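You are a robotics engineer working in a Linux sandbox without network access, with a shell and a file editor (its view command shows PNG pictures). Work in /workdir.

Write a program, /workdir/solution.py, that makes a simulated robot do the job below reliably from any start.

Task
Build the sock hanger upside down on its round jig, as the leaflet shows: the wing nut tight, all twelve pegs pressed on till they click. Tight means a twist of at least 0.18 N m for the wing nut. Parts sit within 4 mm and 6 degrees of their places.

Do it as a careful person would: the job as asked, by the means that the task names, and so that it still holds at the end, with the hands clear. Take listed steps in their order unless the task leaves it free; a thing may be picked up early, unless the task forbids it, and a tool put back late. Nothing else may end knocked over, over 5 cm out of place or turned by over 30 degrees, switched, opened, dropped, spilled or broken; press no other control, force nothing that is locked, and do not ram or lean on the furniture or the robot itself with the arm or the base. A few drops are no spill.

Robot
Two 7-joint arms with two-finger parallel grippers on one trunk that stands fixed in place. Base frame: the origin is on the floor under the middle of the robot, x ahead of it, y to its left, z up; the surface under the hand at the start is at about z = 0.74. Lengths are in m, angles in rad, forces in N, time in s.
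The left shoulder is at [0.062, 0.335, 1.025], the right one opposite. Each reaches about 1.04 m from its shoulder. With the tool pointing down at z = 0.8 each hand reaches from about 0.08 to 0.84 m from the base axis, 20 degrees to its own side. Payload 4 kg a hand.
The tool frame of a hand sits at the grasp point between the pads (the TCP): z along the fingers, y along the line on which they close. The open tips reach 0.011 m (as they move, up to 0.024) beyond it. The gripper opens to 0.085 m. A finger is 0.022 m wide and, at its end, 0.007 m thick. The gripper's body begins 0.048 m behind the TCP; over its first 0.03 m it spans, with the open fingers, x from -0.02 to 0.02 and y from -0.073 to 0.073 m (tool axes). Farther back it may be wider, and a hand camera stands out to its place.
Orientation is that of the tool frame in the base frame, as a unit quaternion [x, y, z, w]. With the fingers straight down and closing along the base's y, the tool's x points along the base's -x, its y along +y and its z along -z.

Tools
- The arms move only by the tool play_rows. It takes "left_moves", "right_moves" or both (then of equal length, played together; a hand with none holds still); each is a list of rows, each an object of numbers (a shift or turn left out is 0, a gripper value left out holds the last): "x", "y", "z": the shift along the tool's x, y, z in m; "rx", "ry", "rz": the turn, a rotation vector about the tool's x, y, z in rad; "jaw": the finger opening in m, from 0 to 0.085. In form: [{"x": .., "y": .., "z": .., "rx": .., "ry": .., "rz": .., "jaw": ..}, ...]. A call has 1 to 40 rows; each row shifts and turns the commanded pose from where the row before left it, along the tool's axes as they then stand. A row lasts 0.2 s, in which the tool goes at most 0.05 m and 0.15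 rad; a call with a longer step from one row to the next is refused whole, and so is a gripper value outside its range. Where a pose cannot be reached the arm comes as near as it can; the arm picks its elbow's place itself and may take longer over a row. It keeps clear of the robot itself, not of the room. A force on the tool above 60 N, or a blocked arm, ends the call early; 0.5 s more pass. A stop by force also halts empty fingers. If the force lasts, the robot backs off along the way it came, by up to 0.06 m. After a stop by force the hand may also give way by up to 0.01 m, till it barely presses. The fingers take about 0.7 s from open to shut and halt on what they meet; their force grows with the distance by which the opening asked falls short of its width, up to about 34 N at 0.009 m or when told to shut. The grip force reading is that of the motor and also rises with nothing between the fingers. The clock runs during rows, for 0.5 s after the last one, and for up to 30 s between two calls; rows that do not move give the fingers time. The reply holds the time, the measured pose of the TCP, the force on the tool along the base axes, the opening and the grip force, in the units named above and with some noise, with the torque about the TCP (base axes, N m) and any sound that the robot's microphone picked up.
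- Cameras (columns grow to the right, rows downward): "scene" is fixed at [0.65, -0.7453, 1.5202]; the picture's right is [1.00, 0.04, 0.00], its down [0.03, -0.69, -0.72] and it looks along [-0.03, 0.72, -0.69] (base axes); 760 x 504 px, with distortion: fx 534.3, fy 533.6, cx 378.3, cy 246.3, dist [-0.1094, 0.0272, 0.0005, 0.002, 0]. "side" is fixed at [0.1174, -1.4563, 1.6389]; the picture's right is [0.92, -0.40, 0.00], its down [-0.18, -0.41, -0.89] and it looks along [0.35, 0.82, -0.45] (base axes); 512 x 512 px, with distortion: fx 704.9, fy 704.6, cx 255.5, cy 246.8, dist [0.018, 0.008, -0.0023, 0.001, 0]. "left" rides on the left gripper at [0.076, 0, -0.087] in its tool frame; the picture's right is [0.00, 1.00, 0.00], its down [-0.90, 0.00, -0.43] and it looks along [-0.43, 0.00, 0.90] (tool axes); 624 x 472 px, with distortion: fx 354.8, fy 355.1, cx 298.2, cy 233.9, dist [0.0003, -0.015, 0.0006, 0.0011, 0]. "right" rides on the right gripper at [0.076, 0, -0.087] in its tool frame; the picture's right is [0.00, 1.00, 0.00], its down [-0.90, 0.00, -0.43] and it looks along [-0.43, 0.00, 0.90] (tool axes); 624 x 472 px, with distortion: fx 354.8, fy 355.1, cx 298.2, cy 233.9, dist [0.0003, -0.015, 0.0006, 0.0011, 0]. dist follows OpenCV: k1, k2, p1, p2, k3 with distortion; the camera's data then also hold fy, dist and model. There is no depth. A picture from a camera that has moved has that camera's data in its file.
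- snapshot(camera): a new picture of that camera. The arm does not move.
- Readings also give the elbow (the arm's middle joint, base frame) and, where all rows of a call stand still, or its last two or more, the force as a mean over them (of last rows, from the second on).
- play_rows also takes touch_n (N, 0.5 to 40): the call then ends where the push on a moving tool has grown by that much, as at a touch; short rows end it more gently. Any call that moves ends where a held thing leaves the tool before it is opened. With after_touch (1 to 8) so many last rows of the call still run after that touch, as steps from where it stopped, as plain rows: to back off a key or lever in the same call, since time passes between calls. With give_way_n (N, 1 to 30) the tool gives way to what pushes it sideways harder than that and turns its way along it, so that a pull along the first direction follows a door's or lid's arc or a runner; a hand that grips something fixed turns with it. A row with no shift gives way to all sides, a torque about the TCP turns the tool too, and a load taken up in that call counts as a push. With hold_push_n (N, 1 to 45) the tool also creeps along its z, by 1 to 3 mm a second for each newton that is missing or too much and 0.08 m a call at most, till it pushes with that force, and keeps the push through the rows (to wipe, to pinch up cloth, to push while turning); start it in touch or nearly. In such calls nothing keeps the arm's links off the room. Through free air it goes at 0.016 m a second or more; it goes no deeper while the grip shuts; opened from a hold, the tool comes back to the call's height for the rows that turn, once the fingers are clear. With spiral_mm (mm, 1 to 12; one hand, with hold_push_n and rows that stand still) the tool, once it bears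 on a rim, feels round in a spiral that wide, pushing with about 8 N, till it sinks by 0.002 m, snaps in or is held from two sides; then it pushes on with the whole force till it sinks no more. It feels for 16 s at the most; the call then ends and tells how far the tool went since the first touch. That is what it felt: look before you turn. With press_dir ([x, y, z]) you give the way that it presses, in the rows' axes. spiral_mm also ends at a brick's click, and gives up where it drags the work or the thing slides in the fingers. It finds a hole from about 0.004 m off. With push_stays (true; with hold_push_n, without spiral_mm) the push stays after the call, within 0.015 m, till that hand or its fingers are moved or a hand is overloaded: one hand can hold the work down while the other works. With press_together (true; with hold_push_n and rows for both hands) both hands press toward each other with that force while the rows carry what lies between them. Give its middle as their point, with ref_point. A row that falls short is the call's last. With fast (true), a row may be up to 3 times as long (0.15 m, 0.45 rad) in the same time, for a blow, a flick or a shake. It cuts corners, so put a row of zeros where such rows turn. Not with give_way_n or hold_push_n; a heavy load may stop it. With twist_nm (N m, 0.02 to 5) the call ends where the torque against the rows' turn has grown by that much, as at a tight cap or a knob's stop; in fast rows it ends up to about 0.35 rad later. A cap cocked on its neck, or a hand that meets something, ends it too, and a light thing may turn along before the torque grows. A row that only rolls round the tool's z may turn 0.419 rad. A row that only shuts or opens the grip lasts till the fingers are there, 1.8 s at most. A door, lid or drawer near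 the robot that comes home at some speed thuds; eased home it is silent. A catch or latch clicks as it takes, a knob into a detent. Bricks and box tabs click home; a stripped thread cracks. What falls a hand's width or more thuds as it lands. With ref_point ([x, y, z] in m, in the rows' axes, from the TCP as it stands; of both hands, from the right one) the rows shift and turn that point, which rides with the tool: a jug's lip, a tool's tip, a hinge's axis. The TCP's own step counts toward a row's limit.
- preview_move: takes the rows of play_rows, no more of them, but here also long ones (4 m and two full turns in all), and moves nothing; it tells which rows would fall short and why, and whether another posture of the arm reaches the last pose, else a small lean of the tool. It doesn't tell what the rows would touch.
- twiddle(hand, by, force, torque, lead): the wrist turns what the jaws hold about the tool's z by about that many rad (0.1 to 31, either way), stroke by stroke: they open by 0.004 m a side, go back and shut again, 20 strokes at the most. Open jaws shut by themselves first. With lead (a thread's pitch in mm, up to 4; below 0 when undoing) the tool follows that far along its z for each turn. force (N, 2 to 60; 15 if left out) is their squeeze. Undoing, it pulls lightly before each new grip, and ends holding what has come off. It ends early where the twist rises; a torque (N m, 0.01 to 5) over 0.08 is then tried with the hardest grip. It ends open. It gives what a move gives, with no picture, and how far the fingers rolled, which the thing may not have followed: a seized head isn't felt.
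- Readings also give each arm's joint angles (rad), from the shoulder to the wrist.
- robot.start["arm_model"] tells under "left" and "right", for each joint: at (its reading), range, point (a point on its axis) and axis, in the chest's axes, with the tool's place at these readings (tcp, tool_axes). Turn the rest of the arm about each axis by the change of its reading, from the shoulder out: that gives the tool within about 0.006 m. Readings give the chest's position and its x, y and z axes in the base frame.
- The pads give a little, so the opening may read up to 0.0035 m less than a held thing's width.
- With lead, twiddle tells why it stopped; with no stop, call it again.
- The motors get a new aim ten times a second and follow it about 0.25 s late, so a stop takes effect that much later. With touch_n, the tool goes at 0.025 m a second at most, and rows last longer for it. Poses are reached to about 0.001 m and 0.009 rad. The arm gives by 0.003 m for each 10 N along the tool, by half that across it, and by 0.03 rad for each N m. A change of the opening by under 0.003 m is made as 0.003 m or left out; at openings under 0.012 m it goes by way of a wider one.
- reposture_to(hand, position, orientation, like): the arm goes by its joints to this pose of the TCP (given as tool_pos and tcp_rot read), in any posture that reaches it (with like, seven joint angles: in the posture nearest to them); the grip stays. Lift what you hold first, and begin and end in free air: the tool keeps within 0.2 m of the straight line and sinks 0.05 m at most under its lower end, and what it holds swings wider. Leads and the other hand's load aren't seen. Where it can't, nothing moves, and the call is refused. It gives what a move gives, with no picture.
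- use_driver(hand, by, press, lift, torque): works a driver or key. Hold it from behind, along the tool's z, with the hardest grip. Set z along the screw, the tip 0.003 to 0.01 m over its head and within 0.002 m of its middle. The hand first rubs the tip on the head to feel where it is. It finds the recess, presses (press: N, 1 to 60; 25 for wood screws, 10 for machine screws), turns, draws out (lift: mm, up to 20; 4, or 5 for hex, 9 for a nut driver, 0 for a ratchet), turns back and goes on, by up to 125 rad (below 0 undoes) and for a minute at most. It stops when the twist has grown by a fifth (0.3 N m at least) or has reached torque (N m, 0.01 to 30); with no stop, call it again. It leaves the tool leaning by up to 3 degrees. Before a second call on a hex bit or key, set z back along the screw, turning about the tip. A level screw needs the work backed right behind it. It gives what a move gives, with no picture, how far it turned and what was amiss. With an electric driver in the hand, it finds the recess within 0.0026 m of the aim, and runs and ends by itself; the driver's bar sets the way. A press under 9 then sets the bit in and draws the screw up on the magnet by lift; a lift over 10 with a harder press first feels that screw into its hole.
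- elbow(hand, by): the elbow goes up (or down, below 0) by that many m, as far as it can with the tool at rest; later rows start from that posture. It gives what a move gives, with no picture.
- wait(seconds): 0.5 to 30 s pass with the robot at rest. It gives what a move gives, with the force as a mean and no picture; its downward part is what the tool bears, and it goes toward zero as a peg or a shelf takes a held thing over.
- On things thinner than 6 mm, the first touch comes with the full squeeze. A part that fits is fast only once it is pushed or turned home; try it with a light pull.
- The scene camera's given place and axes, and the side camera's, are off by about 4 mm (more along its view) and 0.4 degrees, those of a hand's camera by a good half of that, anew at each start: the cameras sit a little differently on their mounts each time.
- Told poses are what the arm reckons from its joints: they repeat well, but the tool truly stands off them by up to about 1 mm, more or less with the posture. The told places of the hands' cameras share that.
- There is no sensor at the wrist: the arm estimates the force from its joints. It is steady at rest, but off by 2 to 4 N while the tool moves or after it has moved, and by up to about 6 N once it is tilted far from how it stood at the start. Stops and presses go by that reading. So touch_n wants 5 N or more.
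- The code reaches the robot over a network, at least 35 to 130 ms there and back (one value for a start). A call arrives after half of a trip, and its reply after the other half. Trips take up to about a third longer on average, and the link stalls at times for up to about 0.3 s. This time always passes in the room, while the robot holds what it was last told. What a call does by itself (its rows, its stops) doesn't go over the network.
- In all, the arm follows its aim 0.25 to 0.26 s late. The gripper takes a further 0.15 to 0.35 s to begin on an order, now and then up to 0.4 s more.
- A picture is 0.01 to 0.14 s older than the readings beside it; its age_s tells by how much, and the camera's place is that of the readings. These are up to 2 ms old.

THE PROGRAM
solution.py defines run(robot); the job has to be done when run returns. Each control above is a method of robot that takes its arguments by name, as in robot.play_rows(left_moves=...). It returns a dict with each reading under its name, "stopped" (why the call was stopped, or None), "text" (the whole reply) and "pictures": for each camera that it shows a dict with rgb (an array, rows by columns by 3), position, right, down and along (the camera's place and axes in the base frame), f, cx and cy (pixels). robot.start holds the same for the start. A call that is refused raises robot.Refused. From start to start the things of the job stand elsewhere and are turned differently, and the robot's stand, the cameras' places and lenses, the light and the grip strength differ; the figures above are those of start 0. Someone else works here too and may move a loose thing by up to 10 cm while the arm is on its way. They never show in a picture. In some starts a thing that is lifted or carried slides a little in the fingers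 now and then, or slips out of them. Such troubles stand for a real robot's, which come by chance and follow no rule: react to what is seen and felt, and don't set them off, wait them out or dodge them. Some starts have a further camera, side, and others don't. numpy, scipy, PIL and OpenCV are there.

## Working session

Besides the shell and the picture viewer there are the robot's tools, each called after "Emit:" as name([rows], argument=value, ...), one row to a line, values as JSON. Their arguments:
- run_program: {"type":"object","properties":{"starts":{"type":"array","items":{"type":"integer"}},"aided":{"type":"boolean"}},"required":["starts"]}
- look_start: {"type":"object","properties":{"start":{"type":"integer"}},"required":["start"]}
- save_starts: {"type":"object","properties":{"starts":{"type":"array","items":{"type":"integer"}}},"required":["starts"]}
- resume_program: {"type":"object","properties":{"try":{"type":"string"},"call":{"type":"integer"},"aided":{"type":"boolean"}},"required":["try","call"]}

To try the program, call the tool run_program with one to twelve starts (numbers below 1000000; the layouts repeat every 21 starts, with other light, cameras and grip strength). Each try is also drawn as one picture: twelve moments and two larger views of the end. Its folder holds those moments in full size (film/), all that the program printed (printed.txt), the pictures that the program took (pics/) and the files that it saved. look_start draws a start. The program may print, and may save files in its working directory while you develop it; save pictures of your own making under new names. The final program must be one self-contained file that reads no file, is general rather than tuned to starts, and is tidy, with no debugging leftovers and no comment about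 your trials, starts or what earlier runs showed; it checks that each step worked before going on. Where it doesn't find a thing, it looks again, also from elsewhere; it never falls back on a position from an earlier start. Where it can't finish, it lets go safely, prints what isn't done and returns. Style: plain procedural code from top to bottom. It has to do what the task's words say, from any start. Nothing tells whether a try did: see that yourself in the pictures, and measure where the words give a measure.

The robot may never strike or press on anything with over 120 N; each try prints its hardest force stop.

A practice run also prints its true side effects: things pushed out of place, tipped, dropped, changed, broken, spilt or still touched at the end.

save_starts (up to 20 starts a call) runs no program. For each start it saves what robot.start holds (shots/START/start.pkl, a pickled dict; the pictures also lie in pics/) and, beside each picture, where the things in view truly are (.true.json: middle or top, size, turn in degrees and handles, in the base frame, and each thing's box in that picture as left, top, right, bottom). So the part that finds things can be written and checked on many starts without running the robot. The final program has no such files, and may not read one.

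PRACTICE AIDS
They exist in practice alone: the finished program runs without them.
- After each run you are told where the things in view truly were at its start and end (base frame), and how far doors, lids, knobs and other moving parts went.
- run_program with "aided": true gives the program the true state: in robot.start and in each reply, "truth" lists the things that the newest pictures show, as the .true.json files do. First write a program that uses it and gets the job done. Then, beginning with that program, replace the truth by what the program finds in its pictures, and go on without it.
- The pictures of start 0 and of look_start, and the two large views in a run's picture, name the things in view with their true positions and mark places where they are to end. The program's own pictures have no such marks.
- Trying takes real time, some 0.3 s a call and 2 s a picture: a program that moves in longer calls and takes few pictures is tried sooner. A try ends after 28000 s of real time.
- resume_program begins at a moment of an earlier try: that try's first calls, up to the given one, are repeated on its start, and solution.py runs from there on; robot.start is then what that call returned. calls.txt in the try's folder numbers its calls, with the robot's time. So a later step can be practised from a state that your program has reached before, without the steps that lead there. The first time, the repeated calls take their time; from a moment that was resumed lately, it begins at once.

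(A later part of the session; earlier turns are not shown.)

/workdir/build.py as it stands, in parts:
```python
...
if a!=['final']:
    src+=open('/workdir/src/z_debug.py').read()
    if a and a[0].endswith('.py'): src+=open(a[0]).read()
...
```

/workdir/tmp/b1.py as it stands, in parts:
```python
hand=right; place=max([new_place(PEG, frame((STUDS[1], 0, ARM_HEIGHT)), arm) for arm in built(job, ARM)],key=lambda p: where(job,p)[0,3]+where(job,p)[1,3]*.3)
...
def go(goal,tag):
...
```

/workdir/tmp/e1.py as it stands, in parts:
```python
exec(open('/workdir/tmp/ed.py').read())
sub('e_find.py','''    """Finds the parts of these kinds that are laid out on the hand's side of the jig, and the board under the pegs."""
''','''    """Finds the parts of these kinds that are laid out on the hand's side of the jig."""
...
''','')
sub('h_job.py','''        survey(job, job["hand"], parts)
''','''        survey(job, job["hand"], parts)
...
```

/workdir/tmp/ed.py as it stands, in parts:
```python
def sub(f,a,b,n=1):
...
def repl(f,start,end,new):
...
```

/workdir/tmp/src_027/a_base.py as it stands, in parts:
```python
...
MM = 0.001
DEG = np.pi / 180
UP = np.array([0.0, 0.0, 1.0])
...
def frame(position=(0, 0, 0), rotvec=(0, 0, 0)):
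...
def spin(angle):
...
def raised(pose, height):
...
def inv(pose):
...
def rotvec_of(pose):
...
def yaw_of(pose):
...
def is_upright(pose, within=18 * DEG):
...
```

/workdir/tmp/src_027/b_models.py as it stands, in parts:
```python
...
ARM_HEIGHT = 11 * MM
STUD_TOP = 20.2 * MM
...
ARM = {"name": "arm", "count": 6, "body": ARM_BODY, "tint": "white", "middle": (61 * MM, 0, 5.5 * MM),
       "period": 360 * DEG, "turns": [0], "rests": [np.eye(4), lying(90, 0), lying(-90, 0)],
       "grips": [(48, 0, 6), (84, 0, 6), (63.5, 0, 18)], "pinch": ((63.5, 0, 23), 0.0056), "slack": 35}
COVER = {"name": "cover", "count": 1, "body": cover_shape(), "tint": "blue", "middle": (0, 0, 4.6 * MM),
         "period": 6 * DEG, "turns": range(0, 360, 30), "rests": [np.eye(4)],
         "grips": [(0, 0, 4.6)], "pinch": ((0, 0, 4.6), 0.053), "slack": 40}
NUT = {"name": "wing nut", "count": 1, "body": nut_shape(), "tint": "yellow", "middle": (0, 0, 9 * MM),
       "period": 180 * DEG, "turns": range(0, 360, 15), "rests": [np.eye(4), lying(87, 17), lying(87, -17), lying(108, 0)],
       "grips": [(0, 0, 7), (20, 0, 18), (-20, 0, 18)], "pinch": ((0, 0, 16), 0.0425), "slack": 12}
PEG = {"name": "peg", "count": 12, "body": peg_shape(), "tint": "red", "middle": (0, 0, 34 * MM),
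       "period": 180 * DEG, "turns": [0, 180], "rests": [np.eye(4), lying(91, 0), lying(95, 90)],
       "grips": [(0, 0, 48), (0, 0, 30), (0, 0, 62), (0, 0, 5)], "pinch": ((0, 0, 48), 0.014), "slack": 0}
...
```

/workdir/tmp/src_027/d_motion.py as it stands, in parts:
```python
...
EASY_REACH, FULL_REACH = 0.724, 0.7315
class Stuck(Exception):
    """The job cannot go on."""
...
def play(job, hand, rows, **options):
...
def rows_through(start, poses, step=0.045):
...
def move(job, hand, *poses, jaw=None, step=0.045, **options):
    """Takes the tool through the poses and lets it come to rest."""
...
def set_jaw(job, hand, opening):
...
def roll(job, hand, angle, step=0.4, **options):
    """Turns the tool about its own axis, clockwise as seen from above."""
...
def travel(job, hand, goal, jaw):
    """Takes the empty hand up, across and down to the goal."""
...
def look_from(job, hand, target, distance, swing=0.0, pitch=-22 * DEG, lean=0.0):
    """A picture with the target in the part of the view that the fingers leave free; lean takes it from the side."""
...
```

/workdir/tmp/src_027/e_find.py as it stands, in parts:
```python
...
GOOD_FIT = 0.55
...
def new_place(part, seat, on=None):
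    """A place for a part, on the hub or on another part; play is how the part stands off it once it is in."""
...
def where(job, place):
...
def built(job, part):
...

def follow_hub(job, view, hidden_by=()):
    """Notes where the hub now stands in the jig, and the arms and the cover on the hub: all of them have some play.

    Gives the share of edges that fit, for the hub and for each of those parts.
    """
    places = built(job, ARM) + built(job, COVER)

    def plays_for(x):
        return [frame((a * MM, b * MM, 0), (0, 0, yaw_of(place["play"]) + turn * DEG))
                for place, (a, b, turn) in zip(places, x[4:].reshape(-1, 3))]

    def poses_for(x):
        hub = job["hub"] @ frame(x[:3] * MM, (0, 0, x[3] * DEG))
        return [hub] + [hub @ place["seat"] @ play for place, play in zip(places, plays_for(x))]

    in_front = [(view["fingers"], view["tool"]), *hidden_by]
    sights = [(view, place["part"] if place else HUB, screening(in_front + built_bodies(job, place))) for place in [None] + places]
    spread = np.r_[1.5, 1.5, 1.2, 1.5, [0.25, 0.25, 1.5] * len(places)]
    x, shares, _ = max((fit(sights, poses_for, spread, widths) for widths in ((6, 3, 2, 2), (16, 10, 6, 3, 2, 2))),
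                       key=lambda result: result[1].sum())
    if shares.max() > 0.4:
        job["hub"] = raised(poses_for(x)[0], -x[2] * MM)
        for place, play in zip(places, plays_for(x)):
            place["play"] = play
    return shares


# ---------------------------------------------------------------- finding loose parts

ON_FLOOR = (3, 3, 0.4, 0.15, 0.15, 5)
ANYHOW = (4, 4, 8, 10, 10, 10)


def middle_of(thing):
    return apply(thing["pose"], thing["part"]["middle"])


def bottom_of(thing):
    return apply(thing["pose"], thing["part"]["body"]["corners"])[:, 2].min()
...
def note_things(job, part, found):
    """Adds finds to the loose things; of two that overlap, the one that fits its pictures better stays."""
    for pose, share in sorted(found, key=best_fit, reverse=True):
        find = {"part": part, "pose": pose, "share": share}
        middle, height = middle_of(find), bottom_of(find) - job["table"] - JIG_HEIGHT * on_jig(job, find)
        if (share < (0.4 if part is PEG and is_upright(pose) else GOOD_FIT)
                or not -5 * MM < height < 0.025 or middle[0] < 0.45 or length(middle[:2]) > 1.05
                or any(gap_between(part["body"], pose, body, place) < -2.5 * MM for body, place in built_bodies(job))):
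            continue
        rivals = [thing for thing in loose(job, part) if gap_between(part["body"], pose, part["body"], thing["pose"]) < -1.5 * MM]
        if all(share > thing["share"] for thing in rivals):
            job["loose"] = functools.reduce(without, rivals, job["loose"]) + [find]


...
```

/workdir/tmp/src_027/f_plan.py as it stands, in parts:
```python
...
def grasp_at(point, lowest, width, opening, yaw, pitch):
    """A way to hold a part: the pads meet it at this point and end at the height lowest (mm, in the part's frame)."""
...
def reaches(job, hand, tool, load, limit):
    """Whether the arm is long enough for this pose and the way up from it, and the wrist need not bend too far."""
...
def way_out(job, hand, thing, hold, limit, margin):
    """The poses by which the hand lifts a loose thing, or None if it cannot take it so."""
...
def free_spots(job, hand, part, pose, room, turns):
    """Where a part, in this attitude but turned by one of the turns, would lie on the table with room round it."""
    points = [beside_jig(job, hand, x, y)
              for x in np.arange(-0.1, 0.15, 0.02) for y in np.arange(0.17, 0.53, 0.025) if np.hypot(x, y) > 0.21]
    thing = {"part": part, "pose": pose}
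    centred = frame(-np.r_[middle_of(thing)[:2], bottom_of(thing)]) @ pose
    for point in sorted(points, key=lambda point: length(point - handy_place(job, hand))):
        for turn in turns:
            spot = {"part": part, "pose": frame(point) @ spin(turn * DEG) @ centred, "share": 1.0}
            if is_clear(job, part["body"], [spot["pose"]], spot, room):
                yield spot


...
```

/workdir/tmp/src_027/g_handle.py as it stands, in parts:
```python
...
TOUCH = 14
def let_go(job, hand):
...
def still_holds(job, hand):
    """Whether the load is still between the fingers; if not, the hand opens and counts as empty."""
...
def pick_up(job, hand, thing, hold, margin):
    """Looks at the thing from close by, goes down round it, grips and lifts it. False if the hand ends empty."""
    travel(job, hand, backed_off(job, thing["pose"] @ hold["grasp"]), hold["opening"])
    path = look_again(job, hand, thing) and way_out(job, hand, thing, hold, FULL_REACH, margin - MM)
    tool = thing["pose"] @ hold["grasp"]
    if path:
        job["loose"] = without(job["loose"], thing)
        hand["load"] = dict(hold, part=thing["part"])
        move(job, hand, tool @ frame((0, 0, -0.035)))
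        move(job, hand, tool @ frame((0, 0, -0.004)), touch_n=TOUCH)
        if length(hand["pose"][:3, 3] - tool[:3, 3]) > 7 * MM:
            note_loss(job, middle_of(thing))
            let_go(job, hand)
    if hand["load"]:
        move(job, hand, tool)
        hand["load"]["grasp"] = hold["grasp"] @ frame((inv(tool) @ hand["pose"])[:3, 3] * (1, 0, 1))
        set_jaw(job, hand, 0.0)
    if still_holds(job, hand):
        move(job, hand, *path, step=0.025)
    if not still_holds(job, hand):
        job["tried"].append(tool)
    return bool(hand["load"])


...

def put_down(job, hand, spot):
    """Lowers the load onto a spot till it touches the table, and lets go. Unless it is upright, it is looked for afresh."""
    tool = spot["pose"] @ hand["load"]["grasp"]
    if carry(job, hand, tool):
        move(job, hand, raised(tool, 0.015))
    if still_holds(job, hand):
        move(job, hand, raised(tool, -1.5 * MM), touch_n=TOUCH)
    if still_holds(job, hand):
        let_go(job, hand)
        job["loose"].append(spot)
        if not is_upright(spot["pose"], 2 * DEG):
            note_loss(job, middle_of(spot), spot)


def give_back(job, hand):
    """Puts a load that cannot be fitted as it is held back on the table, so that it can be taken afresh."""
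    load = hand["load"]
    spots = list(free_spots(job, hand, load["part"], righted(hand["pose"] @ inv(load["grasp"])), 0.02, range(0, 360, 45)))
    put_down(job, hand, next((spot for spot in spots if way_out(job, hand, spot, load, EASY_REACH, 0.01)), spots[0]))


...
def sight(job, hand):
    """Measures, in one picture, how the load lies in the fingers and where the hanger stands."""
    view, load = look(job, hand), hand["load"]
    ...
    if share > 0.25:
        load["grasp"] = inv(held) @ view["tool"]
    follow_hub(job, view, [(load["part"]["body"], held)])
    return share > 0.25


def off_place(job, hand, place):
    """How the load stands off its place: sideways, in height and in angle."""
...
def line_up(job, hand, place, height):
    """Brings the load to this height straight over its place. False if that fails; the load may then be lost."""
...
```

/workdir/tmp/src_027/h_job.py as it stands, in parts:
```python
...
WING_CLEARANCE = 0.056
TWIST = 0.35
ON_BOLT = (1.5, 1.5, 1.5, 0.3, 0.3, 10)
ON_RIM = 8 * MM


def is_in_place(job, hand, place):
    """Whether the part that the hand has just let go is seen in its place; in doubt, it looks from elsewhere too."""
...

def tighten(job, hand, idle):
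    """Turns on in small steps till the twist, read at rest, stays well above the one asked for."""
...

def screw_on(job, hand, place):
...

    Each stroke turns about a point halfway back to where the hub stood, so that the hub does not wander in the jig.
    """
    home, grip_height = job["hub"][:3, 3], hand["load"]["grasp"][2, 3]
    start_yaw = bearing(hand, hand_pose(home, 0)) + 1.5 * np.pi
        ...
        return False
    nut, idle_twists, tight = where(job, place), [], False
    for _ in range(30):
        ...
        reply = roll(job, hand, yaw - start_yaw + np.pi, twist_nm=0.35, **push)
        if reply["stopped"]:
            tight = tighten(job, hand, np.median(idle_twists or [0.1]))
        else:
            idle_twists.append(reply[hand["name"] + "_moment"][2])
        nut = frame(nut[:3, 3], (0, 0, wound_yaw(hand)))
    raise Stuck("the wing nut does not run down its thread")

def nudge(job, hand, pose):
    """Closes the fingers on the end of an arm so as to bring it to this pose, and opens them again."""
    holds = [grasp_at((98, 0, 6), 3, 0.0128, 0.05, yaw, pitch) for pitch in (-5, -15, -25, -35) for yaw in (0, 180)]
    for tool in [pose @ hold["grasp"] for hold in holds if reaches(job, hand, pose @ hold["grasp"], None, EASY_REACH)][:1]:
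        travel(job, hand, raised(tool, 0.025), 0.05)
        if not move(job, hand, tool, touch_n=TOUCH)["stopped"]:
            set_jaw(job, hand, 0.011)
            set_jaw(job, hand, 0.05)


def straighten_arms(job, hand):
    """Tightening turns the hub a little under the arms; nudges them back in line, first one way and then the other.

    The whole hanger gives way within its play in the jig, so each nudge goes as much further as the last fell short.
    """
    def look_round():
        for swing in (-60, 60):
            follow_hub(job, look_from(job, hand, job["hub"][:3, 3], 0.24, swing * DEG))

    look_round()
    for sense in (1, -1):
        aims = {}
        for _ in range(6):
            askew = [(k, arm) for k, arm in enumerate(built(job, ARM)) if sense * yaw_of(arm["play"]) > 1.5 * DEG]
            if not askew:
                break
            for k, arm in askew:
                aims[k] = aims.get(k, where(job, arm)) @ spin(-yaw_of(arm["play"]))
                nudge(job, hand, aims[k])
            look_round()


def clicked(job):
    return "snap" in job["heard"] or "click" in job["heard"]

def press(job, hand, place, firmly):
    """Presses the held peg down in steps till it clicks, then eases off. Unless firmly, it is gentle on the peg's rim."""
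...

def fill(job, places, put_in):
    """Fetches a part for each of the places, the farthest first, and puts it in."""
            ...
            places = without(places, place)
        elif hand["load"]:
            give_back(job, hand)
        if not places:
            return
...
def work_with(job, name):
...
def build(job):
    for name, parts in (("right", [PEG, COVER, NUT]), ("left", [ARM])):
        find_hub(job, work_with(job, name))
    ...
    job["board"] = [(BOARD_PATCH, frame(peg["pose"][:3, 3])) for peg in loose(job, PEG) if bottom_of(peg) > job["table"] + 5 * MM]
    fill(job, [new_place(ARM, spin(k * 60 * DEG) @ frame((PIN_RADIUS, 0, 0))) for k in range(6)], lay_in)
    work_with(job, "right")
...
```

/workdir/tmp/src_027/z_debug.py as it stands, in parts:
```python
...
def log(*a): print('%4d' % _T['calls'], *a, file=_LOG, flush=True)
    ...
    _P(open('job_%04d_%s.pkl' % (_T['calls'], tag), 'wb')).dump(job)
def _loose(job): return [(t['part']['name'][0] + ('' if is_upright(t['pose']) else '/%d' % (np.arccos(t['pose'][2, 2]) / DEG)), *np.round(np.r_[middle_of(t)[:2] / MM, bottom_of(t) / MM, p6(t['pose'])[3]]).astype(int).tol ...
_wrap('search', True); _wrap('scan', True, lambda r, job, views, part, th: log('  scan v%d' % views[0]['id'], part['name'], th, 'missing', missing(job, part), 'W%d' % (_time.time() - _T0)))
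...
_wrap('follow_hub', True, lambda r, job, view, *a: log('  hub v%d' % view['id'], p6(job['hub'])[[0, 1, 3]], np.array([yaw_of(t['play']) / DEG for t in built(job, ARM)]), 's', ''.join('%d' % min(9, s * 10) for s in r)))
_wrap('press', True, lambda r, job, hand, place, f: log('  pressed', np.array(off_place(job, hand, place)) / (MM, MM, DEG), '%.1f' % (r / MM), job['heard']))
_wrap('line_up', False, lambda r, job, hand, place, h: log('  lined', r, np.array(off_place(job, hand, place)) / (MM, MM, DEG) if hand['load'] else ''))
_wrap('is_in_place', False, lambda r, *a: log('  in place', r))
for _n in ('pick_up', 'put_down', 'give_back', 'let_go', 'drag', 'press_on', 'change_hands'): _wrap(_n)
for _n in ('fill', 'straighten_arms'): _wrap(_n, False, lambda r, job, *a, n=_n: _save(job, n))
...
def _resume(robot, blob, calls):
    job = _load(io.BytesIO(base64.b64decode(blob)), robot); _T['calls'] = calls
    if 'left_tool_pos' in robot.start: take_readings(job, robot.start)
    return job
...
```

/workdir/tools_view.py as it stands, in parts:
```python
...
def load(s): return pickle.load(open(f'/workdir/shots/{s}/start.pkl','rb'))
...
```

```bash
cd /workdir; cat > tmp/e2.py <<'E'
exec(open('/workdir/tmp/ed.py').read())
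# hub tracking
sub('e_find.py','def follow_hub(job, view, hidden_by=()):','def follow_hub(job, view, hidden_by=(), widest=16):')
sub('e_find.py','''    Gives the share of edges that fit, for the hub and for each of those parts.
''','''    They are sought up to widest pixels away. Gives the share of edges that fit, for the hub and for each of those parts.
''')
sub('e_find.py','''((6, 3, 2, 2), (16, 10, 6, 3, 2, 2))),
                       key=lambda result: result[1].sum())
    if shares.max() > 0.4:''','''((6, 3, 2, 2), (widest, widest // 2 + 2, 6, 3, 2, 2))),
                       key=lambda result: result[1].sum())
    if shares.max() > GOOD_FIT:''')
sub('e_find.py','''    return shares


''','''    return shares


def look_over(job, hand):
    """Looks at the whole hanger from two sides, and from further ones till it has been seen well twice."""
    seen = 0
    for swing in (-60, 60, 0, -100, 100):
        seen += follow_hub(job, look_from(job, hand, job["hub"][:3, 3], 0.24, swing * DEG), widest=30).mean() > 0.45
        if seen == 2:
            return
    raise Stuck("the hanger is no longer seen in its jig")


''')
sub('e_find.py','''    """Adds finds to the loose things; of two that overlap, the one that fits its pictures better stays."""
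    for pose, share in sorted(found, key=best_fit, reverse=True):
        find = {"part": part, "pose": pose, "share": share}
''','''    """Adds finds to the loose things; of two that overlap, the one that fits its pictures better stays.

    An arm on its side also passes for an upright one, but not the other way round, so it is given a start.
    """
    for pose, share in sorted(found, key=best_fit, reverse=True):
        find = {"part": part, "pose": pose, "merit": share + 0.15 * (part is ARM and not is_upright(pose))}
''')
sub('e_find.py','if all(share > thing["share"] for thing in rivals):','if all(find["merit"] > thing["merit"] for thing in rivals):')
sub('f_plan.py','"share": 1.0}','"merit": 1.0}')
sub('z_debug.py',"float(t['share'])","float(t.get('merit',0))")
sub('z_debug.py',"    if 'left_tool_pos' in robot.start:","    for t in job['loose']: t.setdefault('merit', t.get('share'))\n    if 'left_tool_pos' in robot.start:")
sub('z_debug.py',"lambda r, job, hand, place, f: log('  pressed', np.array(off_place(job, hand, place)) / (MM, MM, DEG), '%.1f' % (r / MM), job['heard']))","lambda r, job, hand, place, f: log('  pressed', np.array(off_place(job, hand, place)) / (MM, MM, DEG), '%.1f' % (off_place(job, hand, place)[1] / MM), job['heard']))")
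sub('z_debug.py',"'press_on', 'change_hands')","'press_on', 'change_hands', 'look_over')")
# giving back
sub('g_handle.py','''def put_down(job, hand, spot):
    """Lowers the load onto a spot till it touches the table, and lets go. Unless it is upright, it is looked for afresh."""''','''def put_down(job, hand, spot, in_doubt=False):
    """Lowers the load onto a spot till it touches the table, and lets go. Unless surely upright, it is looked for afresh."""''')
sub('g_handle.py','        if not is_upright(spot["pose"], 2 * DEG):\n            note_loss','        if in_doubt or not is_upright(spot["pose"], 2 * DEG):\n            note_loss')
sub('g_handle.py','''    put_down(job, hand, next((spot for spot in spots if way_out(job, hand, spot, load, EASY_REACH, 0.01)), spots[0]))''','''    spot = next((spot for spot in spots if way_out(job, hand, spot, load, EASY_REACH, 0.01)), spots[0])
    put_down(job, hand, spot, in_doubt=True)''')
sub('g_handle.py','''    """Measures, in one picture, how the load lies in the fingers and where the hanger stands."""''','''    """Measures, in one picture, how the load lies in the fingers and where the hanger stands. False unless both are seen."""''')
sub('g_handle.py','''    follow_hub(job, view, [(load["part"]["body"], held)])
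    return share > 0.25''','''    return follow_hub(job, view, [(load["part"]["body"], held)]).max() > 0.35 and share > 0.25''')
# steps
sub('h_job.py','ON_RIM = 8 * MM\n','GIVE_WAY = 0.6 * MM  # for each newton of side force on a peg\n')
repl('h_job.py','def press(job','def fill(','''def press(job, hand, place, shift):
    """Presses the held peg down in steps, this far beside its place, till it clicks; then eases off.

    The arm bends under the push, so each step also sets the peg upright again and gives way to the side force.
    """
    start, aim, idle = hand["pose"], hand["pose"], hand["force"]
    steps = [shift - off_place(job, hand, place)[1] * UP] + [-0.005 * UP] * 16
    for step in steps:
        foot = frame((aim @ inv(hand["load"]["grasp"]))[:3, 3])
        righting = foot @ frame(rotvec=rotvec_of(start @ inv(hand["pose"])) * (1, 1, 0)) @ inv(foot)
        goal = frame(step + GIVE_WAY * (hand["force"] - idle) * (1, 1, 0)) @ righting @ aim
        stopped = play(job, hand, rows_through(aim, [goal], 0.004) + [{"x": 0.0}] * 2)["stopped"]
        aim = hand["pose"] if stopped else goal
        aside, above, _ = off_place(job, hand, place)
        if stopped or clicked(job) or hand["force"][2] - idle[2] > 52 or (aside > 6 * MM and above > 6 * MM) or above < -8 * MM:
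            break
    play(job, hand, rows_through(aim, [hand["pose"]], 0.01) + [{"x": 0.0}] * 2)


def press_on(job, hand, place):
    """Presses the held peg on its stud till it clicks, and lets go. Where it does not, it tries a little to each side."""
    job["heard"] = ""
    for x, y in [(0, 0), (0, 0), (1.5, 0), (-1.5, 0), (0, 1.5), (0, -1.5)]:
        if not line_up(job, hand, place, STUD_TOP - ARM_HEIGHT + 0.01):
            return False
        press(job, hand, place, np.array([x, y, 0]) * MM)
        if clicked(job):
            let_go(job, hand)
            return is_in_place(job, hand, place)
        move(job, hand, raised(hand["pose"], 0.02), step=0.004)
        if not still_holds(job, hand):
            return False
    return False


''')
sub('h_job.py','''        elif hand["load"]:
            give_back(job, hand)
''','''        else:
            if hand["load"]:
                give_back(job, hand)
            look_over(job, hand)
''')
sub('h_job.py','''(("right", [PEG, COVER, NUT]), ("left", [ARM]))''','''(("left", [ARM]), ("right", [PEG, COVER, NUT]))''')
sub('h_job.py','''    fill(job, [new_place(ARM''','''    work_with(job, "left")
    fill(job, [new_place(ARM''')
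# nudging moves above the nut
s=open('/workdir/src/h_job.py').read()
i=s.index('def nudge('); j=s.index('def clicked('); s=s[:i]+s[j:]
new='''def nudge(job, hand, pose):
    """Closes the fingers on the end of an arm so as to bring it to this pose, and opens them again."""
    holds = [grasp_at((98, 0, 6), 3, 0.0128, 0.05, yaw, pitch) for pitch in (-5, -15, -25, -35) for yaw in (0, 180)]
    for tool in [pose @ hold["grasp"] for hold in holds if reaches(job, hand, pose @ hold["grasp"], None, EASY_REACH)][:1]:
        travel(job, hand, raised(tool, 0.025), 0.05)
        if not move(job, hand, tool, touch_n=TOUCH)["stopped"]:
            set_jaw(job, hand, 0.011)
            set_jaw(job, hand, 0.05)


def straighten_arms(job, hand):
    """Turning the nut turns the hub a little under the arms; nudges them back in line, first one way and then the other.

    The whole hanger gives way within its play in the jig, so each nudge goes as much further as the last fell short.
    """
    look_over(job, hand)
    for sense in (1, -1):
        aims = {}
        for _ in range(5):
            for k, arm in enumerate(built(job, ARM)):
                aims[k] = aims.get(k, where(job, arm)) @ spin(-yaw_of(arm["play"]) * (sense * yaw_of(arm["play"]) > 1.5 * DEG))
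            askew = [aims[k] for k, arm in enumerate(built(job, ARM))
                     if sense * yaw_of(arm["play"]) > 1.5 * DEG and abs(yaw_of(inv(where(job, arm)) @ aims[k])) < 10 * DEG]
            if not askew:
                break
            for aim in askew:
                nudge(job, hand, aim)
            look_over(job, hand)


'''
new=new.replace('''            for k, arm in enumerate(built(job, ARM)):
                aims[k] = aims.get(k, where(job, arm)) @ spin(-yaw_of(arm["play"]) * (sense * yaw_of(arm["play"]) > 1.5 * DEG))
            askew = [aims[k] for k, arm in enumerate(built(job, ARM))
                     if sense * yaw_of(arm["play"]) > 1.5 * DEG and abs(yaw_of(inv(where(job, arm)) @ aims[k])) < 10 * DEG]
            if not askew:
                break
            for aim in askew:
                nudge(job, hand, aim)
''','''            askew = [(k, arm) for k, arm in enumerate(built(job, ARM)) if sense * yaw_of(arm["play"]) > 1.5 * DEG]
            if not askew:
                break
            for k, arm in askew:
                aim = aims.get(k, where(job, arm)) @ spin(-yaw_of(arm["play"]))
                aims[k] = where(job, arm) @ spin(np.clip(yaw_of(inv(where(job, arm)) @ aim), -9 * DEG, 9 * DEG))
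                nudge(job, hand, aims[k])
''')
k=s.index('def tighten('); s=s[:k]+new+s[k:]
open('/workdir/src/h_job.py','w').write(s)
sub('h_job.py','''does not wander in the jig.
''','''does not wander in the jig.
    When the nut first bears on the cover, it is eased a little while the arms are set straight.
''')
sub('h_job.py','nut, idle_twists, tight = where(job, place), [], False','nut, idle_twists, straight, tight = where(job, place), [], False, False')
sub('h_job.py','''        if reply["stopped"]:
            tight = tighten(job, hand, np.median(idle_twists or [0.1]))
        else:
            idle_twists.append(reply[hand["name"] + "_moment"][2])
''','''        if not reply["stopped"]:
            idle_twists.append(reply[hand["name"] + "_moment"][2])
        elif straight:
            tight = tighten(job, hand, np.median(idle_twists or [0.1]))
        elif height < 3.5 * MM:
            roll(job, hand, -EASE)
            set_jaw(job, hand, WING_CLEARANCE)
            grip, straight = hand["pose"], True
            straighten_arms(job, hand)
            travel(job, hand, grip, WING_CLEARANCE)
''')
sub('h_job.py','TWIST = 0.35\n','TWIST = 0.35\nEASE = 0.45\n')
E
python tmp/e2.py; python build.py; sed -n '/^def screw_on/,/^def clicked/p' src/h_job.py
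```

```text
def screw_on(job, hand, place):
    """Sets the nut on the bolt and turns it, half a turn at a time, till it is tight.

    Each stroke turns about a point halfway back to where the hub stood, so that the hub does not wander in the jig.
    When the nut first bears on the cover, it is eased a little while the arms are set straight.
    """
    home, grip_height = job["hub"][:3, 3], hand["load"]["grasp"][2, 3]
    start_yaw = bearing(hand, hand_pose(home, 0)) + 1.5 * np.pi
    place["seat"] = frame((NUT_SEAT + THREAD) * UP)
    place["seat"] = place["seat"] @ spin(start_yaw - split(where(job, place) @ hand["load"]["grasp"])[5])
    if not lower_into(job, hand, place):
        return False
    nut, idle_twists, straight, tight = where(job, place), [], False, False
    for _ in range(30):
        set_jaw(job, hand, WING_CLEARANCE)
        view = look(job, hand)
        nut, share = max((locate([view], NUT, nut @ spin(turn * DEG), ON_BOLT) for turn in (0, -25, 25)), key=best_fit)
        height = nut[2, 3] - home[2] - NUT_SEAT
        if not tight and (share < 0.3 or length(nut[:2, 3] - home[:2]) > 7 * MM):
            note_loss(job, home)
            return False
        follow_hub(job, view, [(NUT["body"], nut)])
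        if tight and height > 3 * MM:
            raise Stuck("the wing nut jams above the cover")
        if tight:
            place["seat"] = frame(NUT_SEAT * UP) @ spin(yaw_of(nut) - yaw_of(job["hub"]))
            return True
        yaw = nearest_turn(yaw_of(nut), start_yaw, np.pi)
        roll(job, hand, wound_yaw(hand) - yaw)
        move(job, hand, hand_pose(np.r_[(nut[:2, 3] + home[:2]) / 2, nut[2, 3] + grip_height], yaw))
        set_jaw(job, hand, 0.0)
        push = {"hold_push_n": 5} if height > THREAD - 1.5 * MM else {}
        reply = roll(job, hand, yaw - start_yaw + np.pi, twist_nm=0.35, **push)
        if not reply["stopped"]:
            idle_twists.append(reply[hand["name"] + "_moment"][2])
        elif straight:
            tight = tighten(job, hand, np.median(idle_twists or [0.1]))
        elif height < 3.5 * MM:
            roll(job, hand, -EASE)
            set_jaw(job, hand, WING_CLEARANCE)
            grip, straight = hand["pose"], True
            straighten_arms(job, hand)
            travel(job, hand, grip, WING_CLEARANCE)
        nut = frame(nut[:3, 3], (0, 0, wound_yaw(hand)))
    raise Stuck("the wing nut does not run down its thread")


def clicked(job):
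```

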